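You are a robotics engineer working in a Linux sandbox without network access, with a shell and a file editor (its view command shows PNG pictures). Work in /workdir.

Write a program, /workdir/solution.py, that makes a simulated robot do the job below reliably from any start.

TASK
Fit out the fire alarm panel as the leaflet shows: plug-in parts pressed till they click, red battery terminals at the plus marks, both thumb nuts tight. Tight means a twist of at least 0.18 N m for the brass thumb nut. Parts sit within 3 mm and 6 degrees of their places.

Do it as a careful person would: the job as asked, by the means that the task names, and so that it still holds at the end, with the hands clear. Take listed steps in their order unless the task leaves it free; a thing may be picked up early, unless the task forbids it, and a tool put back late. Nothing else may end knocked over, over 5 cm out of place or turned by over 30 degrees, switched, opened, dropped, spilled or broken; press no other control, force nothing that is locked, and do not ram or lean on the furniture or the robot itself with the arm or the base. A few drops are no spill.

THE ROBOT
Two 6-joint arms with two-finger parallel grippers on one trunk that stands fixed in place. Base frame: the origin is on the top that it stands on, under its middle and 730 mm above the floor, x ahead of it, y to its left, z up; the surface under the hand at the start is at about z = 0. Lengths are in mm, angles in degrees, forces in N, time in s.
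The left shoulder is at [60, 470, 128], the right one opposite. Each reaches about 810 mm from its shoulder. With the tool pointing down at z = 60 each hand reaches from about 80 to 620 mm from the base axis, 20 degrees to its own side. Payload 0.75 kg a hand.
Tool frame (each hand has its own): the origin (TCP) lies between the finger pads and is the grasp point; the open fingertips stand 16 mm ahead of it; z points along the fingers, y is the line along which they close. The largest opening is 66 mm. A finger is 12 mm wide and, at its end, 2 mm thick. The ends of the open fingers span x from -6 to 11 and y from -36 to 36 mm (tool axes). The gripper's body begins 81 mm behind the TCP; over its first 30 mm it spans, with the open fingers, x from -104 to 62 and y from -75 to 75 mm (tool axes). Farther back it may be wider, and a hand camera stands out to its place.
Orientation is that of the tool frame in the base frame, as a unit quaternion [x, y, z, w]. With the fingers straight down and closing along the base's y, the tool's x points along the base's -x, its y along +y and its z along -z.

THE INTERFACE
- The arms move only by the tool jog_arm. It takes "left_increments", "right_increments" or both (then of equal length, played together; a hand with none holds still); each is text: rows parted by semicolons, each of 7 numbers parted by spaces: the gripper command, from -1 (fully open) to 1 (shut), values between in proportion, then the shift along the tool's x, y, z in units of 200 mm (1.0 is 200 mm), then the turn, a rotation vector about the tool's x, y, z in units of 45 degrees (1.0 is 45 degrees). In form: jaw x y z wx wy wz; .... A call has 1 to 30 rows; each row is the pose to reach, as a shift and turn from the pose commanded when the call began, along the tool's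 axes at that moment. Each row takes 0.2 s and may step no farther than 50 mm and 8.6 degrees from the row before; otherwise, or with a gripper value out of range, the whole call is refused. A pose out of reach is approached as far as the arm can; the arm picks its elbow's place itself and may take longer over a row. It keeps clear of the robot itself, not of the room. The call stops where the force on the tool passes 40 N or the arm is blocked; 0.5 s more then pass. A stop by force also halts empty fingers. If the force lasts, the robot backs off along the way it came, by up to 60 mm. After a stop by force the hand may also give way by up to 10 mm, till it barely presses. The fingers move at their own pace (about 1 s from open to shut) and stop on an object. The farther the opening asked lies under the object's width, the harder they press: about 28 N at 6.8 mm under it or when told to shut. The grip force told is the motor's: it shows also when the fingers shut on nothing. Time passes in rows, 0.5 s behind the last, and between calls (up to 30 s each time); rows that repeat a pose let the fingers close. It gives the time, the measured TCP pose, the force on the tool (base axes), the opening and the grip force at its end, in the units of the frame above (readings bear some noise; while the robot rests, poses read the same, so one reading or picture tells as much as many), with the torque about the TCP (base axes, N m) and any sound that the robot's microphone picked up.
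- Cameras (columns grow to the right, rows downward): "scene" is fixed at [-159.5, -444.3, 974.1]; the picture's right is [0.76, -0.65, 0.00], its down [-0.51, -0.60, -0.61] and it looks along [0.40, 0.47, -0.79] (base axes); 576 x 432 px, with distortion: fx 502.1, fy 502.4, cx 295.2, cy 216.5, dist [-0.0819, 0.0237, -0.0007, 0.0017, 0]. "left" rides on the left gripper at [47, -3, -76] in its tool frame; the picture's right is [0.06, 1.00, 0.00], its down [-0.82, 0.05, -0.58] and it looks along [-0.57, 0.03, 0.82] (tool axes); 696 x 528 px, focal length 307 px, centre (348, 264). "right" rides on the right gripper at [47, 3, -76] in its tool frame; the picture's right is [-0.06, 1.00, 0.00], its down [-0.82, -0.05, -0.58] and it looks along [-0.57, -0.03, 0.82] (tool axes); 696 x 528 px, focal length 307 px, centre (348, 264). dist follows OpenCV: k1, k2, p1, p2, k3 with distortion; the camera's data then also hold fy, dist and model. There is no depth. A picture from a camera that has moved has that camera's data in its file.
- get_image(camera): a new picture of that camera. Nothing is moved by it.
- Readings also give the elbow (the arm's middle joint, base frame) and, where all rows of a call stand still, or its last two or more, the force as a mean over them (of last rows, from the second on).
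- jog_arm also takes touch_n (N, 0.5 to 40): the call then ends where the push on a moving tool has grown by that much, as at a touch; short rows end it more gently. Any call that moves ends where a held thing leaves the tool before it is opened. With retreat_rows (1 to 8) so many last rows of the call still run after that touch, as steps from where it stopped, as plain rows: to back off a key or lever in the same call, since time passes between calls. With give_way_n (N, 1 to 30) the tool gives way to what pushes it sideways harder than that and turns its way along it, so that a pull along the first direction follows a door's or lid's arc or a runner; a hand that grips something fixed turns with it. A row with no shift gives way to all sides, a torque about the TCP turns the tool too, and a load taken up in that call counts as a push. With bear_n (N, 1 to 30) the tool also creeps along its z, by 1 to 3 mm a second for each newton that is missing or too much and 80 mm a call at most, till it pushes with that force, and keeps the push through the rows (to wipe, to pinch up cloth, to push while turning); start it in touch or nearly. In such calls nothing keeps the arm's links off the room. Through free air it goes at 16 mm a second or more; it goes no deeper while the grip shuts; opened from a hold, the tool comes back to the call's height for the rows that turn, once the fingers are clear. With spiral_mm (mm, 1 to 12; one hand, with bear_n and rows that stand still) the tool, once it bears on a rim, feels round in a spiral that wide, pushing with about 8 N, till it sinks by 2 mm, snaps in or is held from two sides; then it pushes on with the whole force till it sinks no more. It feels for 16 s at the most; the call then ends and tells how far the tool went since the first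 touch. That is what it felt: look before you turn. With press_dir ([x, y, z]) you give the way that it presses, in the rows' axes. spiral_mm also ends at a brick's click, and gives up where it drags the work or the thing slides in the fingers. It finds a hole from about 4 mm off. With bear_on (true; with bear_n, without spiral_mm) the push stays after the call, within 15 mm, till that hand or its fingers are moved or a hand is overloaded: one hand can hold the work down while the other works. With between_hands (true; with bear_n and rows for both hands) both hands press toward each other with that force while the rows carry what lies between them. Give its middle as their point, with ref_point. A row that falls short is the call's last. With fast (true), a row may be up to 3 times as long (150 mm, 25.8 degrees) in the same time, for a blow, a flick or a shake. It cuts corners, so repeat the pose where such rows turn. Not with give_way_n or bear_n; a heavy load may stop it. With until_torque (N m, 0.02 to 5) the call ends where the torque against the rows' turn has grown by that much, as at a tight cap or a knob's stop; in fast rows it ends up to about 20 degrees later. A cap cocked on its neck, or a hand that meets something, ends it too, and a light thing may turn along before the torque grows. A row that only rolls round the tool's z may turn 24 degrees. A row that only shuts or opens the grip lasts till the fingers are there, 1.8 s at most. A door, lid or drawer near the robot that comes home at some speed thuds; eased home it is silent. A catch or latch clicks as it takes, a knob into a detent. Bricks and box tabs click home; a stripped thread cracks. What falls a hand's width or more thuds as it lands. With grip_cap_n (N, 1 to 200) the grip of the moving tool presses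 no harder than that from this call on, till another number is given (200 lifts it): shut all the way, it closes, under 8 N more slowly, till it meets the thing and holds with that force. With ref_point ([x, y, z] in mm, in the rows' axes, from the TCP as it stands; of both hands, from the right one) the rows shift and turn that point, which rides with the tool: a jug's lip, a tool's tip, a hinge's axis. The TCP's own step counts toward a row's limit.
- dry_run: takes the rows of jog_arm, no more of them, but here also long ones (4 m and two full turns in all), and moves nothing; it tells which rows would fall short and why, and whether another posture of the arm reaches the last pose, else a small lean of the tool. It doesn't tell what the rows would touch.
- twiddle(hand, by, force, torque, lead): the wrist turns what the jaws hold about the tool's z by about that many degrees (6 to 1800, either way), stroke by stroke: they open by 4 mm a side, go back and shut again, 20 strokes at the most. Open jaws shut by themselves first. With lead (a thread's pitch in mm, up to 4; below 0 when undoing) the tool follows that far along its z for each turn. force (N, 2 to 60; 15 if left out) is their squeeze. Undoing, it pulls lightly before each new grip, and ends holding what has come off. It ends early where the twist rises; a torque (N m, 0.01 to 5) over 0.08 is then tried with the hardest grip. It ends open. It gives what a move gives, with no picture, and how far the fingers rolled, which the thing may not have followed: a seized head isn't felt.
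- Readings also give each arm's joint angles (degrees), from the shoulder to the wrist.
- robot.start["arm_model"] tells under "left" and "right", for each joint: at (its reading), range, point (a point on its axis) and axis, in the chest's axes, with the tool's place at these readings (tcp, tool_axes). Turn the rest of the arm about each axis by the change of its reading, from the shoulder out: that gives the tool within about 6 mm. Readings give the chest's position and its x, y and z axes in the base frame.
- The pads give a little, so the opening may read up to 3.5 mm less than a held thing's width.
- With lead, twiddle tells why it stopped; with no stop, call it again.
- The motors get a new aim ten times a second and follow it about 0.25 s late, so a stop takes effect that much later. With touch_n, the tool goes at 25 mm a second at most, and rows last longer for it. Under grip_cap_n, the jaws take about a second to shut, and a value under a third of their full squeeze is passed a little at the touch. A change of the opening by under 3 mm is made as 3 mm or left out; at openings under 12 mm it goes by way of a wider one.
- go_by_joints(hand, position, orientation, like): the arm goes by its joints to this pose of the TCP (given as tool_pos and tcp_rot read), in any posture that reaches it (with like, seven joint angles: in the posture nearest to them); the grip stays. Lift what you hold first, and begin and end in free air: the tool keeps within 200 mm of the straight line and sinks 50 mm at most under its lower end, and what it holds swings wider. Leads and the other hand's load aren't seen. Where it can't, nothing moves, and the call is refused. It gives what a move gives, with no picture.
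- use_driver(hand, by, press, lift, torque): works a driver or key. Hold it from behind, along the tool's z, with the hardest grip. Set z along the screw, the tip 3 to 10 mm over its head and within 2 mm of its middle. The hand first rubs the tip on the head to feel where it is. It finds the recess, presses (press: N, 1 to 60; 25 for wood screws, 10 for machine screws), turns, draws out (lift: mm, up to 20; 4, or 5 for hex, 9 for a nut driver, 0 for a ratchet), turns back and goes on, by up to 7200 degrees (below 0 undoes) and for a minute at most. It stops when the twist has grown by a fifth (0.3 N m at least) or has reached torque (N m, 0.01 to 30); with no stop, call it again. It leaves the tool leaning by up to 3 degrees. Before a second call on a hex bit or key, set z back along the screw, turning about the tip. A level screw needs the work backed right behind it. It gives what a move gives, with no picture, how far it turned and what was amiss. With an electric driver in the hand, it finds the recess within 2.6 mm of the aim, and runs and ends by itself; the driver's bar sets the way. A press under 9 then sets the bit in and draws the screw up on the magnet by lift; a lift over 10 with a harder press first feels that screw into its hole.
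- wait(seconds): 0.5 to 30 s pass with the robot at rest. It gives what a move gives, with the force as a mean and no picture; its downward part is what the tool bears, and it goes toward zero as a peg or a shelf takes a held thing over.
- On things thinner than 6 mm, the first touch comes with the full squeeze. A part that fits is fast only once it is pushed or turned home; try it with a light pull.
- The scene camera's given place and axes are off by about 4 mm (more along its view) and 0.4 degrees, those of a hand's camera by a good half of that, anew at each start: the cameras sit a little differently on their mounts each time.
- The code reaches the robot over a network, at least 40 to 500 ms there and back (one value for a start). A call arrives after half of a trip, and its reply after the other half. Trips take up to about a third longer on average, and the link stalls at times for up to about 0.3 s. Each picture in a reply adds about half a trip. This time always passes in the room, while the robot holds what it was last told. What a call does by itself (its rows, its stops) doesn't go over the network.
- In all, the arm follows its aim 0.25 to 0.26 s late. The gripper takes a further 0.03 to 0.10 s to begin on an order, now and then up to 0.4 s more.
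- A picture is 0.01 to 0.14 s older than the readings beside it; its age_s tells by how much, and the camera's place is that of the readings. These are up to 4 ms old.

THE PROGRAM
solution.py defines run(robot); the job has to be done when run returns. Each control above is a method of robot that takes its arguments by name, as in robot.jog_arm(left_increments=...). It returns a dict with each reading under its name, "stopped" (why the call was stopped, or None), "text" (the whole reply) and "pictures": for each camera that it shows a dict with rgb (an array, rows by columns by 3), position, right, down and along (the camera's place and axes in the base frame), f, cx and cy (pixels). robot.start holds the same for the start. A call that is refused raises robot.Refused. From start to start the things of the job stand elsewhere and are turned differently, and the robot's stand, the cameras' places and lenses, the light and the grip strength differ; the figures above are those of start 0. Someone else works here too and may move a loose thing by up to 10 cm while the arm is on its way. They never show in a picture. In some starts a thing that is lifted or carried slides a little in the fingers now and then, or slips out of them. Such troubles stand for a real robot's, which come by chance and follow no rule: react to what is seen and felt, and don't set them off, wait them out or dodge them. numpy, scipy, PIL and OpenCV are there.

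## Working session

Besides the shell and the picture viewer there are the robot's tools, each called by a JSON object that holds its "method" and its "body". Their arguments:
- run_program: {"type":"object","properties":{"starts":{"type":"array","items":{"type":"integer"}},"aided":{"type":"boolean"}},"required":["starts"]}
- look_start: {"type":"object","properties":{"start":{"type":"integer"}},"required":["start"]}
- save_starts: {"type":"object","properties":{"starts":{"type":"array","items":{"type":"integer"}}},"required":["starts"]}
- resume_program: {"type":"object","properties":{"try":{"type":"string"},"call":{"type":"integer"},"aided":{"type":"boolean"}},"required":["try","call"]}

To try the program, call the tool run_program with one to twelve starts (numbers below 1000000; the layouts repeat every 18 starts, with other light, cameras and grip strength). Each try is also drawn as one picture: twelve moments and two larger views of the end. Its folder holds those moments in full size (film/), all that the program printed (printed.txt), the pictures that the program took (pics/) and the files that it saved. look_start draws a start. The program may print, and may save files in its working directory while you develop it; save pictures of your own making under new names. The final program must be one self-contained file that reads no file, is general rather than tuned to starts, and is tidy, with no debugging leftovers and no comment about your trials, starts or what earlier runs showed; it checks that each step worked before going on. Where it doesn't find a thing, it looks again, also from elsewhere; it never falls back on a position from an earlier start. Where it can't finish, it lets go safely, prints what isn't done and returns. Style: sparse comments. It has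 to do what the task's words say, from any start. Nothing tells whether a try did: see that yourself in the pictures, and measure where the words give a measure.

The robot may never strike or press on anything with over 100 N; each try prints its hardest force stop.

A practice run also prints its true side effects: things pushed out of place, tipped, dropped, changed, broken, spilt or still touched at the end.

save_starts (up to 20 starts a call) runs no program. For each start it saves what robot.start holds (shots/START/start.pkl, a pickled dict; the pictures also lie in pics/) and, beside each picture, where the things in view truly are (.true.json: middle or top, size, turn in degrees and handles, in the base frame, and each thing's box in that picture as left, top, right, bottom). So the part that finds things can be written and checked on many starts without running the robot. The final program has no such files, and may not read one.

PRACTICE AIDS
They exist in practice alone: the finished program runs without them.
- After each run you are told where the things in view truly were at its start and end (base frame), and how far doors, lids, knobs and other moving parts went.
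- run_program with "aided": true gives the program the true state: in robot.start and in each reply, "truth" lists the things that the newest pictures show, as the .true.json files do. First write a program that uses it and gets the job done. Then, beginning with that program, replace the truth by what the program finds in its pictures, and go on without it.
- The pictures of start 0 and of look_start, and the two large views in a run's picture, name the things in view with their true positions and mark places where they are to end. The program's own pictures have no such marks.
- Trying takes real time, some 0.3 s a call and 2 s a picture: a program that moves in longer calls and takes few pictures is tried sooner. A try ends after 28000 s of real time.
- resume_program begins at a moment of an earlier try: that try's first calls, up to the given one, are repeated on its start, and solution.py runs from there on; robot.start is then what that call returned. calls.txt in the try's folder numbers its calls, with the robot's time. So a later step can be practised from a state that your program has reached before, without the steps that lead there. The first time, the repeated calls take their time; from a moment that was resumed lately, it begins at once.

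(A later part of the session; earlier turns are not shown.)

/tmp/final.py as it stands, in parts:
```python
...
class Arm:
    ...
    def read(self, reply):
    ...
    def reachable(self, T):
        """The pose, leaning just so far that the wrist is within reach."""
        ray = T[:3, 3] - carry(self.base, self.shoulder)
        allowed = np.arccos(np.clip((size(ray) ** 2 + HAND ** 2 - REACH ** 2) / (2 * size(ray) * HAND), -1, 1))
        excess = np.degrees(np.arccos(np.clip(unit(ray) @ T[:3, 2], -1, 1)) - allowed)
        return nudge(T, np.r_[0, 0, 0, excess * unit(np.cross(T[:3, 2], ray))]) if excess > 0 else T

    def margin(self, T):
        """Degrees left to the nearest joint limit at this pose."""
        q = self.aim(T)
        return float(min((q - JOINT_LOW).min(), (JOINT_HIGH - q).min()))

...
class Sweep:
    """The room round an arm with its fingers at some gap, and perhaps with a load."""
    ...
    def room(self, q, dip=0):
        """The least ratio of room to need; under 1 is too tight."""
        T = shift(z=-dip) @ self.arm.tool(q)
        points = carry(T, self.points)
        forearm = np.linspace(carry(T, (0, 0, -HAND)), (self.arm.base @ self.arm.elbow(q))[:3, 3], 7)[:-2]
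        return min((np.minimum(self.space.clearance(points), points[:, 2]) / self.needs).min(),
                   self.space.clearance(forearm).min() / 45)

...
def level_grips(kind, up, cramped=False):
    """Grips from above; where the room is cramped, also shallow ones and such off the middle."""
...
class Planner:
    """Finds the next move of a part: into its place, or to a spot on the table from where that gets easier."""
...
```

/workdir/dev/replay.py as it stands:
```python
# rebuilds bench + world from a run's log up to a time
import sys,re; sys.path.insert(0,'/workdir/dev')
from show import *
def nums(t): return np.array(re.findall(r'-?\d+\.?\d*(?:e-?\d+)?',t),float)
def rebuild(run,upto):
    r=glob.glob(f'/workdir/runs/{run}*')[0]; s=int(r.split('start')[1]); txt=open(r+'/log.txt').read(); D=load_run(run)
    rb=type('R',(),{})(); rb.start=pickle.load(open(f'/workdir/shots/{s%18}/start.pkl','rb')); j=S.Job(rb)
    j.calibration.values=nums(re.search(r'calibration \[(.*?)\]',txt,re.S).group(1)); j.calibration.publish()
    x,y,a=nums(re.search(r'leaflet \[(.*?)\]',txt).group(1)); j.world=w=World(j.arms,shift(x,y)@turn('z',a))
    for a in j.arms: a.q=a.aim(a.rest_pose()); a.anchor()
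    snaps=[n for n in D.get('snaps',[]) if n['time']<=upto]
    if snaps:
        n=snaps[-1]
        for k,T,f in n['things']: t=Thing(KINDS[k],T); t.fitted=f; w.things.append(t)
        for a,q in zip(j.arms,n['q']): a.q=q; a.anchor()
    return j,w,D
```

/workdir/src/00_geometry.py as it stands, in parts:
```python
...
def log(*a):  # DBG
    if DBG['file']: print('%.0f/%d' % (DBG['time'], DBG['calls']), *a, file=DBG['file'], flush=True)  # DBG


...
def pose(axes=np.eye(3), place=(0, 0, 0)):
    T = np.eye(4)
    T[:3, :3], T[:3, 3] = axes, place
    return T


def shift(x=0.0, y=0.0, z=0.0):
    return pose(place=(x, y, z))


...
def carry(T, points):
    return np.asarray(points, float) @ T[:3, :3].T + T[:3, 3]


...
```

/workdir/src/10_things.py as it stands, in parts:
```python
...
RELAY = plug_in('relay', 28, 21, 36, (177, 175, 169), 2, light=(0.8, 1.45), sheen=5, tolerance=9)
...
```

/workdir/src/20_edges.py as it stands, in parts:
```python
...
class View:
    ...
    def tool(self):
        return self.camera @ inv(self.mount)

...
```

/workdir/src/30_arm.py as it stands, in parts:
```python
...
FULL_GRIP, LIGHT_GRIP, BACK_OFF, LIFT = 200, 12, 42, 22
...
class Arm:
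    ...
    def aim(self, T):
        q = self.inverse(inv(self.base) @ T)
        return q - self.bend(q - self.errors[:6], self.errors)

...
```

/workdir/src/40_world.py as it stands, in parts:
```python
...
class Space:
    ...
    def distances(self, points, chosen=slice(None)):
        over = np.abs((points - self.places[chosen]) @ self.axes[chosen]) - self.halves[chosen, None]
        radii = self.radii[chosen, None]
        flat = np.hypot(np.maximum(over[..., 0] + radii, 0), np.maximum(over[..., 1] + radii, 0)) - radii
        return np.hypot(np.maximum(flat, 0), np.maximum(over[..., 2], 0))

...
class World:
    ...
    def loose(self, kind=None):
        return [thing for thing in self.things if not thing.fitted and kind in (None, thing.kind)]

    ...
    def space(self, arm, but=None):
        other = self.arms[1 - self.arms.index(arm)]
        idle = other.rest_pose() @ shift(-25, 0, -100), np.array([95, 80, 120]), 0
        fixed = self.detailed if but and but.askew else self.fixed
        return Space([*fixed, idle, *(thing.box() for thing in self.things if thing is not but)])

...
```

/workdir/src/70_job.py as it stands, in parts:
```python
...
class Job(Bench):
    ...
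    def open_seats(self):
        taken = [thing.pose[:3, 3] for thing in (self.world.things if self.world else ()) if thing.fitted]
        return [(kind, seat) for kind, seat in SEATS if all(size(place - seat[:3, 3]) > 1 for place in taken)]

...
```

View /workdir/runs/021_start1854/film.png

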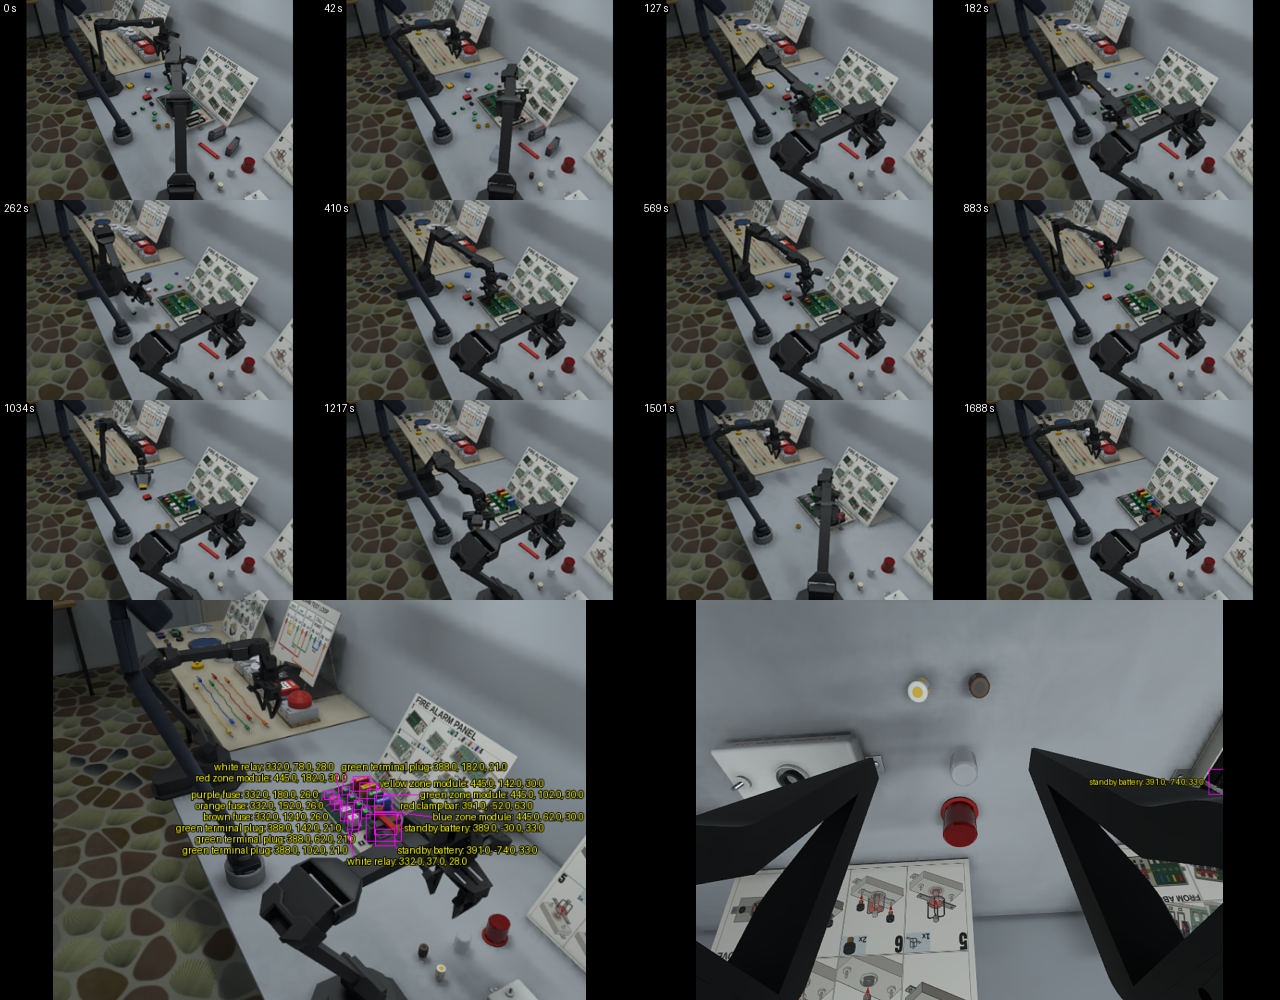

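```bash
cd /workdir && python3 - <<'E'
import glob,re
for r in sorted(glob.glob('runs/018*')+glob.glob('runs/02[01]*')):
    L=open(r+'/log.txt').read().split('\n'); out=[]; sure=None; strokes=[]
    for l in L:
        if ' in hand ' in l: sure=l.split()[4]
        if 'PLAN thumb nut' in l and 'True' in l: out.append('|')
        if 'NUTSEEN' in l: a=l.split(); out.append('seen %.1f(%s)@%.2f'%(float(a[2]),sure,float(a[3]))); strokes=[]
        if ' bears ' in l and out and out[-1]=='|': out.append('b%.1f'%float(re.findall(r'-?\d+\.?\d*',l.split('[')[1])[2]))
        if 'SPIRAL' in l and '|' in out: out.append('s%.1f'%float(re.findall(r'-?\d+\.?\d*',l.split('[')[1])[2]))
        if 'STROKE' in l: strokes.append(float(l.split()[3]))
    # turns at the ends of tightening visits
    ends=[a for a,b in zip(strokes,strokes[1:]+[-9]) if b<a-0.02 or b>a+0.45]
    print(r[-4:],' '.join(out),'  tight:',ends[:5])
E
```

```text
1830 | b7.9 s4.1 seen 0.2(0.72)@5.30 | b3.6 seen -2.1(0.69)@6.07   tight: [6.15]
1831 | b5.5 seen 0.8(0.56)@5.30 | b5.3 s3.3 seen -1.1(0.64)@6.19   tight: [6.22, 6.05]
1832    tight: []
1833 | b7.3 s4.1 seen 0.2(0.74)@5.30 | b3.5 seen -1.5(0.72)@6.14   tight: [6.19, 6.21]
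1834 | b5.3 seen 0.2(0.63)@5.30 | b6.9 s6.9 s3.1 seen -1.5(0.65)@6.21   tight: [6.26, 6.13]
1835 | b8.5 s5.0 seen 0.2(0.72)@5.30 | b5.2 seen -0.4(0.76)@6.30   tight: [6.35, 6.2]
1836 | b8.8 s4.9 seen 0.2(0.69)@5.30 | b4.1 seen -0.3(0.61)@6.21   tight: [6.25, 6.13]
1837 | b5.4 seen 0.4(0.77)@5.30 | b4.8 seen -0.8(0.63)@6.21   tight: [6.26, 6.09]
1838 | b5.2 seen 0.8(0.65)@5.30 | b6.0 seen -0.5(0.68)@6.21   tight: [6.26, 6.18]
1839 | b5.7 seen -0.0(0.68)@5.30 | b3.2 seen -0.8(0.63)@6.19   tight: [6.21, 6.19]
1840 | b9.2 s5.7 seen 0.0(0.76)@5.30 | b3.9 seen -0.9(0.74)@6.18   tight: [6.22, 6.21]
1841 | b6.7 s3.3 seen 0.2(0.70)@5.30 | b4.8 seen -0.8(0.72)@6.21   tight: [6.29, 6.19]
1842 | b5.2 seen -0.1(0.60)@5.30 | b5.2 seen -0.6(0.73)@6.05   tight: [6.09, 6.13]
1843 | b7.6 s4.1 seen 0.1(0.70)@5.30 | | b6.9 s3.4 seen -2.3(0.69)@6.12   tight: [6.17, 6.15]
1844 | b7.5 s4.0 seen 0.1(0.71)@5.30 | b3.3 seen -1.7(0.57)@6.03   tight: [6.1]
1845    tight: []
1846 | b5.1 seen 0.5(0.74)@5.30 | b4.9 seen 0.3(0.68)@6.09   tight: [6.11, 6.14]
1847 | b9.3 s5.5 seen 0.4(0.76)@5.30 | b8.1 s7.8 s3.1 seen -0.8(0.63)@6.10   tight: [6.17, 6.19]
1848    tight: []
1849 | b5.2 seen 0.1(0.65)@5.30 | b5.7 seen 0.2(0.67)@6.06   tight: [6.15, 6.18]
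1850    tight: []
1851    tight: []
1852    tight: []
1853 | b5.0 seen 0.9(0.61)@5.30 | b4.4 seen -0.9(0.71)@6.10   tight: [6.13]
1854 | b10.8 s9.9 seen 3.6(0.46)@5.30 seen -1.1(0.72)@6.86 | b5.9 seen 5.7(0.61)@0.18 seen 5.8(0.60)@0.20 seen 5.1(0.57)@0.23   tight: []
1855 | b4.6 seen 0.3(0.74)@5.30 | b5.4 seen -0.3(0.75)@6.07   tight: [6.19, 6.21]
1856 | b4.8 seen 0.9(0.68)@5.30 | b4.0 seen -1.7(0.68)@6.11   tight: [6.16, 6.37, 6.44]
1857 | b6.9 s3.4 seen 0.4(0.72)@5.30 | b5.8 seen -0.9(0.70)@6.21   tight: [6.77, 6.21]
1858 | b5.6 seen 0.4(0.69)@5.30 | b7.2 s4.0 seen -1.6(0.65)@6.12   tight: [6.16]
1859 | b4.9 seen 0.1(0.69)@5.30 | b5.0 seen 0.2(0.66)@6.17   tight: [6.2, 6.21]
1860 | b8.2 s4.5 seen 0.3(0.58)@5.30 | b4.2 seen -1.7(0.78)@6.09   tight: [6.11, 6.1]
1861 | b8.0 s4.2 seen 0.9(0.69)@5.30 | b5.1 seen -0.3(0.66)@6.11   tight: [6.26, 6.34]
1862 | b4.8 seen 0.3(0.72)@5.30 | b5.5 seen -0.7(0.64)@6.24   tight: [6.27]
1863 | b4.2 seen 0.2(0.71)@5.30 | | b3.3 seen -1.8(0.70)@6.21   tight: [6.28, 6.15]
1864 | b5.3 seen 0.6(0.74)@5.30 | b2.9 seen -0.3(0.53)@6.11   tight: [6.18, 6.19]
1865 | b5.2 seen 0.6(0.73)@5.30 | b4.7 seen -0.6(0.62)@6.04   tight: [6.09]
```

```bash
cd /workdir && L=runs/021_start1854/log.txt; awk -F/ '$1>=1438 && $1<=1527' $L | cut -c1-150 | grep -v TROUBLE; grep -h "regrip" runs/021_*/log.txt | python3 -c "
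import sys,re,numpy as np
A=np.array([[float(x) for x in re.findall(r'-?\d+\.?\d*(?:e-?\d+)?',l.split('regrip')[1])[:6]] for l in sys.stdin]); print(len(A),A.std(0),np.percentile(A[:,5],[0,1,5,50,95,99,100]))"
```

```text
1438/661    pull 0.25551549436187315 [ -2.2  -1.5 -13.5]
1444/663    rolled back [-0.22 -2.45 -6.78] [-0.2 -1.9 -0.7]
1445/664       settle [-0.91 -0.44 -1.45 -0.26  0.04  0.08]
1448/666    regrip [-0.91 -0.44 -1.45] [-0.5   0.56  1.59] 25.0 [-0.  -1.2 -0.4] 0.024 9.3
1452/667    STROKE 325.5 1.70 0.034 [-1.11  0.13 -0.18] 25.0 [-2.71 -3.69 -8.2 ] None
1457/669    rolled back [2.35 2.41 8.81] [2.71 4.19 4.7 ]
1459/670       settle [-0.62  1.61  1.96  0.36 -0.39 -0.69]
1460/671       settle [-1.09 -0.1   2.26  0.13  0.23 -0.08]
1463/673    regrip [-1.09 -0.1   2.26] [-0.98  0.19 -1.33] 25.0 [-1.91 -2.3   1.2 ] 0.059 9.6
1466/674    STROKE 325.7 2.61 0.015 [-1.09  0.08 -0.74] 25.0 [-0.5 -1.7 -4.4] None
1472/676    rolled back [0.33 1.54 2.99] [0.4 1.6 0. ]
1473/677       settle [ 1.4   0.23  6.69  0.51 -0.04 -0.48]
1474/678       settle [ 1.3   2.97  9.03  0.82 -0.63 -0.12]
1476/679       settle [-0.9  -1.21 -9.46 -0.67  0.53  0.2 ]
1479/681    regrip [-0.9  -1.21 -9.46] [ -2.37  -0.79 -11.48] 25.0 [ 0.3  0.3 -0.1] -0.008 10.7
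1481/682    stopped: stopped in row 5 (right hand): the held thing left the tool; the commanded pose is now the measured one
1486/685    rolled back [ -1.43  -0.31 -52.73] [ 0.   0.7 -1.3]
1488/686       settle [ 0.67 -0.35  1.87  0.17  0.12 -0.33]
1491/688    regrip [ 0.67 -0.35  1.87] [-0.62  0.45  5.03] 25.7 [-1.8 -1.9 -0.4] -0.005 9.5
1495/689    STROKE 325.8 3.51 0.046 [-0.67  1.55  2.21] 25.0 [-5.22 -8.69 -4.2 ] None
1501/691    rolled back [26.3  -0.1  11.91] [-16.13 -13.86   8.1 ]
1502/692    stopped: stopped in row 3 (right hand): the force on the tool passed its limit at 51 N (the readings are from after the stop); the command
1506/695    rolled back [ 22.37  -2.48 -39.1 ] [2.31 4.69 0.5 ]
1507/696       settle [ 0.34  1.21  3.67  0.64 -0.11  0.06]
1509/697       settle [ 1.48  0.32  6.64  0.27 -0.48 -0.01]
1510/698       settle [-2.28  0.97 -3.05 -0.14  0.15 -0.05]
1513/700    regrip [-2.28  0.97 -3.05] [-0.55  0.46 -5.33] 25.0 [-1.8 -1.2 -0.3] 0.012 9.9
1516/701    STROKE 326.5 4.42 0.023 [-0.88  0.89 -5.82] 25.0 [-3.51 -3.19  0.5 ] None
1522/703    rolled back [ 2.73  0.07 -8.25] [-2.91 -3.39 -1.3 ]
1523/704       settle [ 0.61  0.41  1.68  0.19 -0.27 -0.4 ]
1526/706    regrip [0.61 0.41 1.68] [-0.27  0.58 -0.62] 25.0 [-2.91 -4.19 -0.1 ] 0.002 9.6
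201 [0.80400142 0.73546678 1.43043499 0.8180293  0.53993914 1.65884377] [-1.148e+01 -4.080e+00 -2.460e+00 -1.000e-02  1.980e+00  2.990e+00
  5.030e+00]
```

```bash
cd /workdir && for s in 1855 1861 1860; do echo == $s; L=runs/021_start$s/log.txt; grep -B7 -A9 -m1 "TROUBLE" $L | cut -c1-210; done; grep -B3 -A1 "TROUBLE the hand does not" runs/021_start1854/log.txt | cut -c1-200;  grep "PLAN fuse cover" runs/021_start1854/log.txt | cut -c1-200
```

```text
== 1855
583/251       settle [-0.15 -0.39 -0.26 -0.22 -0.2   0.09]
584/252    put [-0.33 -0.04  0.67 -0.08  0.11  0.06] [ 2.69  1.72 11.6 ]
588/255 PLAN purple fuse left cost 0.1 12.0 26.0 [-270.   239.    10.5] (0, 0, 1) -> [-58.  130.   15.3] True [ 76.  -6. 140.  -6.  48.  -7.] [53. 24. 93. -6. 64. 50.]
588/255    way 1 1.0
594/257    hover 50 0.67 [-1.13 -0.41  0.56  0.12  0.09  0.22]
599/258       settle [-1.1   2.25 -6.17  0.66  0.12  0.51]
600/259    stopped: stopped in row 3 (left hand): the force on the tool passed its limit at 52 N (the readings are from after the stop); the commanded pose is now the measured one
600/259 TROUBLE the left arm was stopped in row 3 (left hand): the force on the tool passed its limit at 52 N (the readings are from after the stop); the commanded pose is now the measured one
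602/260 PLAN purple fuse left cost 0.6 23.0 37.0 [-271.12  238.57   10.5 ] (0, 0, 1) -> [-58.  130.   15.3] True [ 76.  -6. 140.  -6.  48.  83.] [ 53.  24.  93.  -6.  64. -40.]
602/260    way 0 1.0
607/262    hover 51 0.70 [-0.19  0.41  0.91  0.01 -0.1  -0.03]
607/262    new blue zone module [-289.47  202.47    9.  ] (0, 1, 0) 0.80 []
607/262 TROUBLE there is no room for the fingers at the purple fuse
614/263 PLAN blue zone module left cost 2.5 40.0 54.0 [-289.47  202.47    9.  ] (0, 1, 0) -> [-257.86   48.68    9.  ] False [ 83.   0. 134.  -6.  48. -66.] [  80.   22.  101.   -6.   58. -143.]
614/263    way 0 1.0
622/265    hover 52 0.83 [-1.23  0.06  0.11  0.15 -0.67 -0.02]
626/266       settle [ 0.38  0.11 -0.37  0.03 -0.2   0.18]
== 1861
571/224    hover 48 0.66 [ 5.23 -0.88  0.6  -0.19 -0.39 -0.49]
575/225       settle [-1.5   0.32 -5.07  0.44  0.56  0.01]
576/226       settle [-1.72  0.09 -4.87  0.18  0.65 -0.08]
576/226    at grip [-1.72  0.09 -4.87  0.18  0.65 -0.08] [-5.59  1.63  1.8 ]
578/227    gap 21.8 23.0
579/228    way 2 1.0
581/229    stopped: stopped in row 6 (left hand): the arm was blocked; the commanded pose is now the measured one
581/229 TROUBLE the left arm was stopped in row 6 (left hand): the arm was blocked; the commanded pose is now the measured one
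584/231    way 1 1.0
586/233    in hand 49 0.86 [ 1.12  0.11  1.44  0.1   1.1  -0.24] 0.94
588/234       settle [  1.19  -0.36 -10.05   0.22   0.2   -0.3 ]
590/235       settle [ 1.57 -0.52  3.78 -0.46 -0.4  -0.19]
591/236    put [-2.19  0.02  0.56  0.29  0.53  0.23] [-4.99  1.82 -0.3 ]
595/239 PLAN brown fuse left cost 5.1 23.0 37.0 [135.61 362.35   6.  ] (0, 1, 0) -> [135.61 362.35   0.  ] False [ 19.  64.  31. -15. 118. -22.] [  -2.   56.   53.   37.  105. -133.]
595/239    way 0 1.0
597/241    hover 50 0.75 [-1.24  0.53 -0.04 -0.19 -0.48 -0.13]
601/242       settle [-1.16 -0.02 -2.07  0.26  0.33  0.01]
== 1860
642/230    way 2 1.0
648/232    hover 50 0.80 [-0.44 -0.72  1.06 -0.2   0.25  0.04]
653/233    TEXT ["left hand out of reach, approached as far as the arm can: row 2 (row 2: the arm would meet the robot's body; short by 12.0 mm and 1.0 degrees)"]
653/233       settle [ 11.18  11.62 -22.44  -0.31   0.69   0.06]
654/234    TEXT ["left hand out of reach, approached as far as the arm can: row 1 (row 1: the arm would meet the robot's body; short by 23.0 mm and 1.0 degrees)"]
654/234       settle [ 10.96  11.13 -22.33  -0.4    0.69  -0.02]
654/234    at grip [ 10.96  11.13 -22.33  -0.4    0.69  -0.02] [-0.2 -0.   1.9]
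654/234 TROUBLE the hand does not get to the brown fuse
656/235 PLAN brown fuse left cost 5.2 23.0 37.0 [-185.55  208.44    6.  ] (0, 1, 0) -> [-170.  114.    0.] False [ 91.  -3. 152. -33.  64. -29.] [ 96.  15. 133. -43.  75. 152.]
656/235    way 0 1.0
658/237    hover 51 0.82 [ 0.07  0.11  0.9  -0.19  0.21 -0.06]
662/238    TEXT ["left hand out of reach, approached as far as the arm can: row 3 (row 3: the arm would meet the robot's body; short by 12.0 mm and 0.0 degrees)"]
662/238       settle [ 12.74  11.78 -21.65  -0.07   0.12  -0.25]
664/239    TEXT ["left hand out of reach, approached as far as the arm can: row 1 (row 1: the arm would meet the robot's body; short by 24.0 mm and 1.0 degrees)"]
664/239       settle [ 12.67  11.63 -21.64  -0.13   0.15  -0.18]
664/239    at grip [ 12.67  11.63 -21.64  -0.13   0.15  -0.18] [-0.3  -0.11  1.3 ]
664/239 TROUBLE the hand does not get to the brown fuse
1220/560       settle [-2.71 -0.88  1.   -0.49  0.22 -0.16]
1222/561       settle [ 2.14 -2.07  6.47 -0.51 -0.17 -0.01]
1222/561    at grip [ 2.14 -2.07  6.47 -0.51 -0.17 -0.01] [ 0.49 -4.3  -0.2 ]
1222/561 TROUBLE the hand does not get to the fuse cover
1223/562 PLAN fuse cover left cost 0.7 38.0 52.0 [-246.92 -163.85   15.5 ] (0, 0, 1) -> [-58.  102.    9.8] True [ 81.  50.  50.   3.  73. 138.] [ 54.  26.  91. -11.  71. -34.]
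1171/541 PLAN fuse cover right cost 2.4 38.0 52.0 [-206.87 -277.08   15.5 ] (0, 0, 1) -> [-245. -161.    0.] False [ 61.  -2. 134.   3.  49.  23.] [ 75.  13. 113.   3.  54.  15.]
1202/555 PLAN fuse cover left cost 0.6 38.0 52.0 [-245.  -161.    15.5] (0, 0, 1) -> [-58.  102.    9.8] True [ 81.  50.  49.   3.  73. -41.] [ 48.  17. 105.   5.  51. -48.]
1223/562 PLAN fuse cover left cost 0.7 38.0 52.0 [-246.92 -163.85   15.5 ] (0, 0, 1) -> [-58.  102.    9.8] True [ 81.  50.  50.   3.  73. 138.] [ 54.  26.  91. -11.  71. -34.]
```

```bash
cd /workdir && export OMP_NUM_THREADS=1 OPENBLAS_NUM_THREADS=1; L=runs/021_start1865/log.txt; n=$(grep -n "TROUBLE" $L | head -1 | cut -d: -f1); grep -n "new relay" $L | head -3; sed -n "$((n-5)),$((n+100))p" $L | grep -v " way \|settle\|panel " | cut -c1-170 | head -60; grep -h "rolled back" runs/021_*/log.txt runs/020_*/log.txt | python3 -c "
import sys,re,numpy as np
A=np.array([[float(x) for x in re.findall(r'-?\d+\.?\d*(?:e-?\d+)?',l.split('back')[1])[:6]] for l in sys.stdin]); A=A[A[:,2]>-20]; print(len(A),np.percentile(A[:,2],[0,1,5,25,50,75,95,99,100]),np.sort(A[:,2])[-10:], np.mean(np.linalg.norm(A[:,:3]*[1,1,.55],axis=1)>2))"
```

```text
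20:69/31    new relay [-48.12 338.64  10.5 ] (0, 1, 0) 0.92 []
40:102/33    new relay [194.19 341.04  10.5 ] (0, 1, 0) 0.88 []
326:732/345    new relay [216.38 294.09  10.5 ] (0, 1, 0) 0.82 []
718/339    press 23 [ 0.3  -0.03 -0.18 -0.53  0.07  0.71] [-0.79 -1.41 23.3 ] SNAP
724/342 PLAN relay left cost 1.2 28.0 42.0 [194.19 341.04  10.5 ] (0, 1, 0) -> [205.76 327.25  10.5 ] False [15. 45. 60. -2. 76. 72.] [ 15.  45.  60.  -2.  76. -38.]
732/345    hover 62 None None
732/345    new relay [216.38 294.09  10.5 ] (0, 1, 0) 0.82 []
732/345 TROUBLE the relay is not where it was
737/346 PLAN relay left cost 1.5 28.0 42.0 [216.38 294.09  10.5 ] (0, 1, 0) -> [145.59 323.    10.5 ] False [19. 55. 41. -2. 85. 79.] [20. 34. 80. -2. 67. 47.]
740/348    hover 63 None None
740/348    new relay [236.26 251.79  10.5 ] (0, 1, 0) 0.79 []
740/348 TROUBLE the relay is not where it was
744/349 survey left [107.62 260.43 169.44] 128.9 ['relay']
751/351    new relay [236.12 250.49  10.5 ] (0, 1, 0) 0.83 []
763/357    askew relay 1.48 0.99 [236.31 251.39  13.49] [-0.01  1.   -0.02]
788/361    askew relay 0.90 0.99 [236.23 251.7   13.98] [-0.03  1.   -0.05]
788/361 survey left [107.62 260.43 169.44] 116.1 ['relay']
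811/363    new relay [236.19 250.47  10.5 ] (0, 1, 0) 0.81 []
823/369    askew relay 1.43 0.98 [236.66 251.2   12.9 ] [ 0.03  1.   -0.02]
846/373    askew relay 0.72 0.97 [235.73 252.2   14.62] [-0.07  0.99 -0.08]
846/373 survey left [107.62 260.43 169.44] 116.5 ['relay']
873/375    new relay [236.44 250.54  10.5 ] (0, 1, 0) 0.81 []
887/381    askew relay 1.41 0.98 [236.12 251.63  13.72] [-0.03  1.   -0.03]
926/387    askew relay 1.40 0.98 [236.69 251.25  11.74] [ 0.01  1.   -0.02]
926/387 PLAN relay left cost 9.8 36.0 50.0 [236.69 251.25  11.74] (0, 1, 0) -> [141.57 327.79  10.5 ] False [ 21.  37.  79.   2.  34. 168.] [ 13.  20. 110.  29.  28. 126.
962/391    at grip [ 1.21 -1.55  0.58  0.18 -0.16 -0.28] [1.2  0.31 0.8 ]
964/392    gap 34.8 36.0
968/395    in hand 84 0.94 [-0.73  0.55 -0.48  0.72  0.86 -0.12] 0.97
972/397    put [ 1.42 -0.61  1.87  0.39 -0.67 -0.13] [-2.41  1.38  9.7 ]
976/400 PLAN relay left cost 1.4 28.0 42.0 [130.  314.   10.5] (0, 1, 0) -> [130. 314.   0.] False [ 34.  33.  92. -44.  60. -75.] [   0.   47.   71.   48.   89. -126.]
993/404    hover 85 0.77 [ 2.41 -1.47  0.87  0.09 -0.07 -0.68]
996/405    at grip [ 0.23  0.9  -0.37  0.04 -0.16  0.23] [-0.8  -0.51  0.6 ]
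997/406    gap 26.8 28.0
1007/410    in hand 86 0.92 [-0.16  0.43  0.75 -0.21  0.34 -0.07] 0.96
1010/412    put [-0.45 -2.42  2.25 -0.17 -0.05 -0.42] [0.59 1.3  5.1 ]
1014/415 PLAN relay left cost 0.1 21.0 35.0 [130. 314.  18.] (0, 0, 1) -> [-58.   28.    9.8] True [20. 34. 79. -2. 68. -3.] [59. 39. 68. -2. 74. 57.]
1021/417    hover 87 0.81 [ 0.06 -0.99  2.3  -0.02 -0.29 -0.57]
1024/418    at grip [-0.41  0.2  -0.09 -0.1  -0.15 -0.06] [1.   0.11 1.1 ]
1025/419    gap 19.8 21.0
1026/421    in hand 88 0.62 [-0.4   0.79  1.87  0.33  1.34  0.23] 0.81
1032/423    alike 89
1034/424    above [ 0.09  0.01  8.18 -0.19 -0.1  -0.08] [ 0.21 -0.9   1.7 ]
1036/425    bears [ 0.61  0.18  0.2  -0.32 -0.18  0.06] [-1.11  1.99  9.9 ] 
1037/426    press 11 [ 0.57  0.15  0.19 -0.31 -0.06  0.26] [-0.61  1.3   6.7 ] 
1038/427    TEXT ['heard: snap']
1038/427    press 15 [ 0.51  0.75 -0.91 -0.27  0.08  0.21] [ 2.12 -3.69 16.4 ] SNAP
1039/428    press 19 [ 0.5   0.7  -0.9  -0.27  0.08  0.21] [-0.1  0.2 14.8] SNAP
1043/431 PLAN blue zone module left cost 1.3 46.0 60.0 [-66.17 216.37   9.  ] (0, 1, 0) -> [-45. 264.   0.] False [ 23.  14. 127.  53.  48.  57.] [   9.   21.  120.   54.
1048/433    hover 90 0.83 [-0.11  0.43  0.87  1.01 -0.28 -0.07]
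1052/434    at grip [-0.32  0.9   0.06  0.29  0.1   0.13] [ 0.4 -0.3  2.1]
1054/435    gap 44.9 46.0
1064/439    in hand 91 0.93 [-0.5   0.46  0.31 -0.21  0.71  0.02] 0.96
1068/441    put [ 1.36 -1.53  1.95 -0.23 -0.73 -0.25] [-0.21  1.8   8.6 ]
247 [-8.25   -6.343  -3.615  -1.39   -0.32    0.785   2.539   3.7258 11.91  ] [ 2.72  2.77  2.96  2.99  3.01  3.17  3.31  4.08  8.81 11.91] 0.43724696356275305
```

```bash
cd /workdir && export OMP_NUM_THREADS=1 OPENBLAS_NUM_THREADS=1; python3 dev/show.py 021_start1865 f 62 63 64 66 67 83; cat > /tmp/t.py <<'E'
import sys,time; sys.path.insert(0,'/workdir/dev')
from replay import *
j,w,D=rebuild('021_start1865',790); t=w.loose(RELAY)[0]; t.askew=True; print(t.centre,t.pose[:3,:3], w.leaflet[0][:3,3])
kind,seat=j.open_seats()[0]; P=Planner(w,t,seat); arm=j.left; sp=w.space(arm,t)
up=np.array(t.up)
for cost,g,width in level_grips(RELAY,t.up,True):
    T=t.pose@g
    if abs(cost-round((np.degrees(np.arccos(-g[:3,2]@up))/15)**2,9))%0.2>1e-6: continue
    sw=Sweep(arm,sp,width+8); q=arm.aim(arm.reachable(T)); pts=carry(arm.tool(q),sw.points); d=sp.distances(pts)/sw.needs; k=np.unravel_index(d.argmin(),d.shape)
    print('%.1f'%cost,width,T[:3,2],'margin %.0f %.0f'%(arm.margin(T),arm.margin(arm.reachable(shift(z=LIFT)@T))),q.round(),'room %.1f'%sw.room(q),k[0],sw.points[k[1]])
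E
python3 /tmp/t.py | head -40
```

```text
[236.23 251.7   13.98] [[ 0.9  -0.   -0.44]
 [-0.44 -0.06 -0.89]
 [-0.03  1.   -0.05]] [230.09  -8.75 113.6 ]
0.0 28.0 [ 0.    0.06 -1.  ] margin -8 3 [ 24.  64.  22.  -6.  91. -95.] room 0.0 0 [-38.  25. -81.]
0.4 28.0 [-0.08 -0.1  -0.99] margin -8 3 [ 20.  64.  22.   4.  91. -98.] room 0.0 0 [-60.  25. -84.]
0.4 28.0 [ 0.08  0.21 -0.97] margin -8 3 [ 27.  65.  22. -16.  91. -93.] room 0.0 0 [-26.  25. -66.]
1.8 28.0 [-0.15 -0.25 -0.96] margin -8 3 [  17.   65.   22.   14.   91. -100.] room 0.0 0 [-83.  25. -88.]
1.8 28.0 [ 0.15  0.36 -0.92] margin -8 3 [ 30.  66.  22. -26.  91. -90.] room 0.0 0 [-26.  25. -66.]
4.0 28.0 [-0.22 -0.4  -0.89] margin -8 3 [  14.   66.   22.   24.   91. -102.] room 0.0 0 [-106.   25.  -92.]
4.0 28.0 [ 0.22  0.5  -0.84] margin -8 1 [ 33.  68.  22. -36.  91. -87.] room 0.0 0 [-26.  25. -66.]
1.8 36.0 [-0.15  0.14 -0.98] margin -8 -3 [ 23.  64.  22.  -7.  91. 174.] room 0.0 0 [ 24.  47. -52.]
1.8 36.0 [ 0.16 -0.02 -0.99] margin -3 -3 [ 23.  54.  42.  -5.  76. 174.] room 0.0 0 [ 24.    46.53 -43.  ]
5.4 36.0 [-0.45  0.27 -0.85] margin -8 -3 [ 24.  64.  22.  -8.  90. 174.] room 0.0 0 [  7.18  46.53 -43.  ]
5.4 36.0 [ 0.45 -0.17 -0.88] margin -1 -1 [ 22.  39.  75.  -2.  38. 172.] room 0.0 0 [ 30.  75. -81.]
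0.0 28.0 [ 0.    0.06 -1.  ] margin -8 3 [23. 64. 22. -6. 90. 84.] room 0.0 0 [  30.  -50. -100.]
0.4 28.0 [ 0.08  0.21 -0.97] margin -8 3 [ 27.  65.  22. -16.  91.  87.] room 0.0 0 [  30.  -50. -100.]
0.4 28.0 [-0.08 -0.1  -0.99] margin -8 3 [20. 64. 22.  4. 90. 82.] room 0.0 0 [ 54. -25. -70.]
1.8 28.0 [ 0.15  0.36 -0.92] margin -8 3 [ 30.  66.  22. -26.  91.  89.] room 0.0 0 [ 24. -25. -66.]
1.8 28.0 [-0.15 -0.25 -0.96] margin -8 3 [16. 65. 22. 14. 91. 79.] room 1.3 0 [ 62. -25. -82.]
4.0 28.0 [ 0.22  0.5  -0.84] margin -8 2 [ 33.  67.  22. -36.  91.  92.] room 0.0 0 [  7.33 -25.   -66.  ]
4.0 28.0 [-0.22 -0.4  -0.89] margin -8 3 [13. 66. 22. 24. 91. 77.] room 1.4 8 [ -38.  -75. -100.]
1.8 36.0 [ 0.16 -0.02 -0.99] margin 11 12 [23. 56. 39. -5. 78. -6.] room 0.0 0 [-26. -47. -52.]
1.8 36.0 [-0.15  0.14 -0.98] margin -8 3 [23. 64. 22. -7. 89. -6.] room 0.0 0 [ -9.65 -46.53 -43.  ]
5.4 36.0 [ 0.45 -0.17 -0.88] margin 27 29 [22. 40. 74. -2. 39. -8.] room 0.0 0 [-38. -75. -81.]
5.4 36.0 [-0.45  0.27 -0.85] margin -8 3 [24. 65. 22. -8. 88. -6.] room 0.0 0 [ -9.65 -46.53 -43.  ]
```

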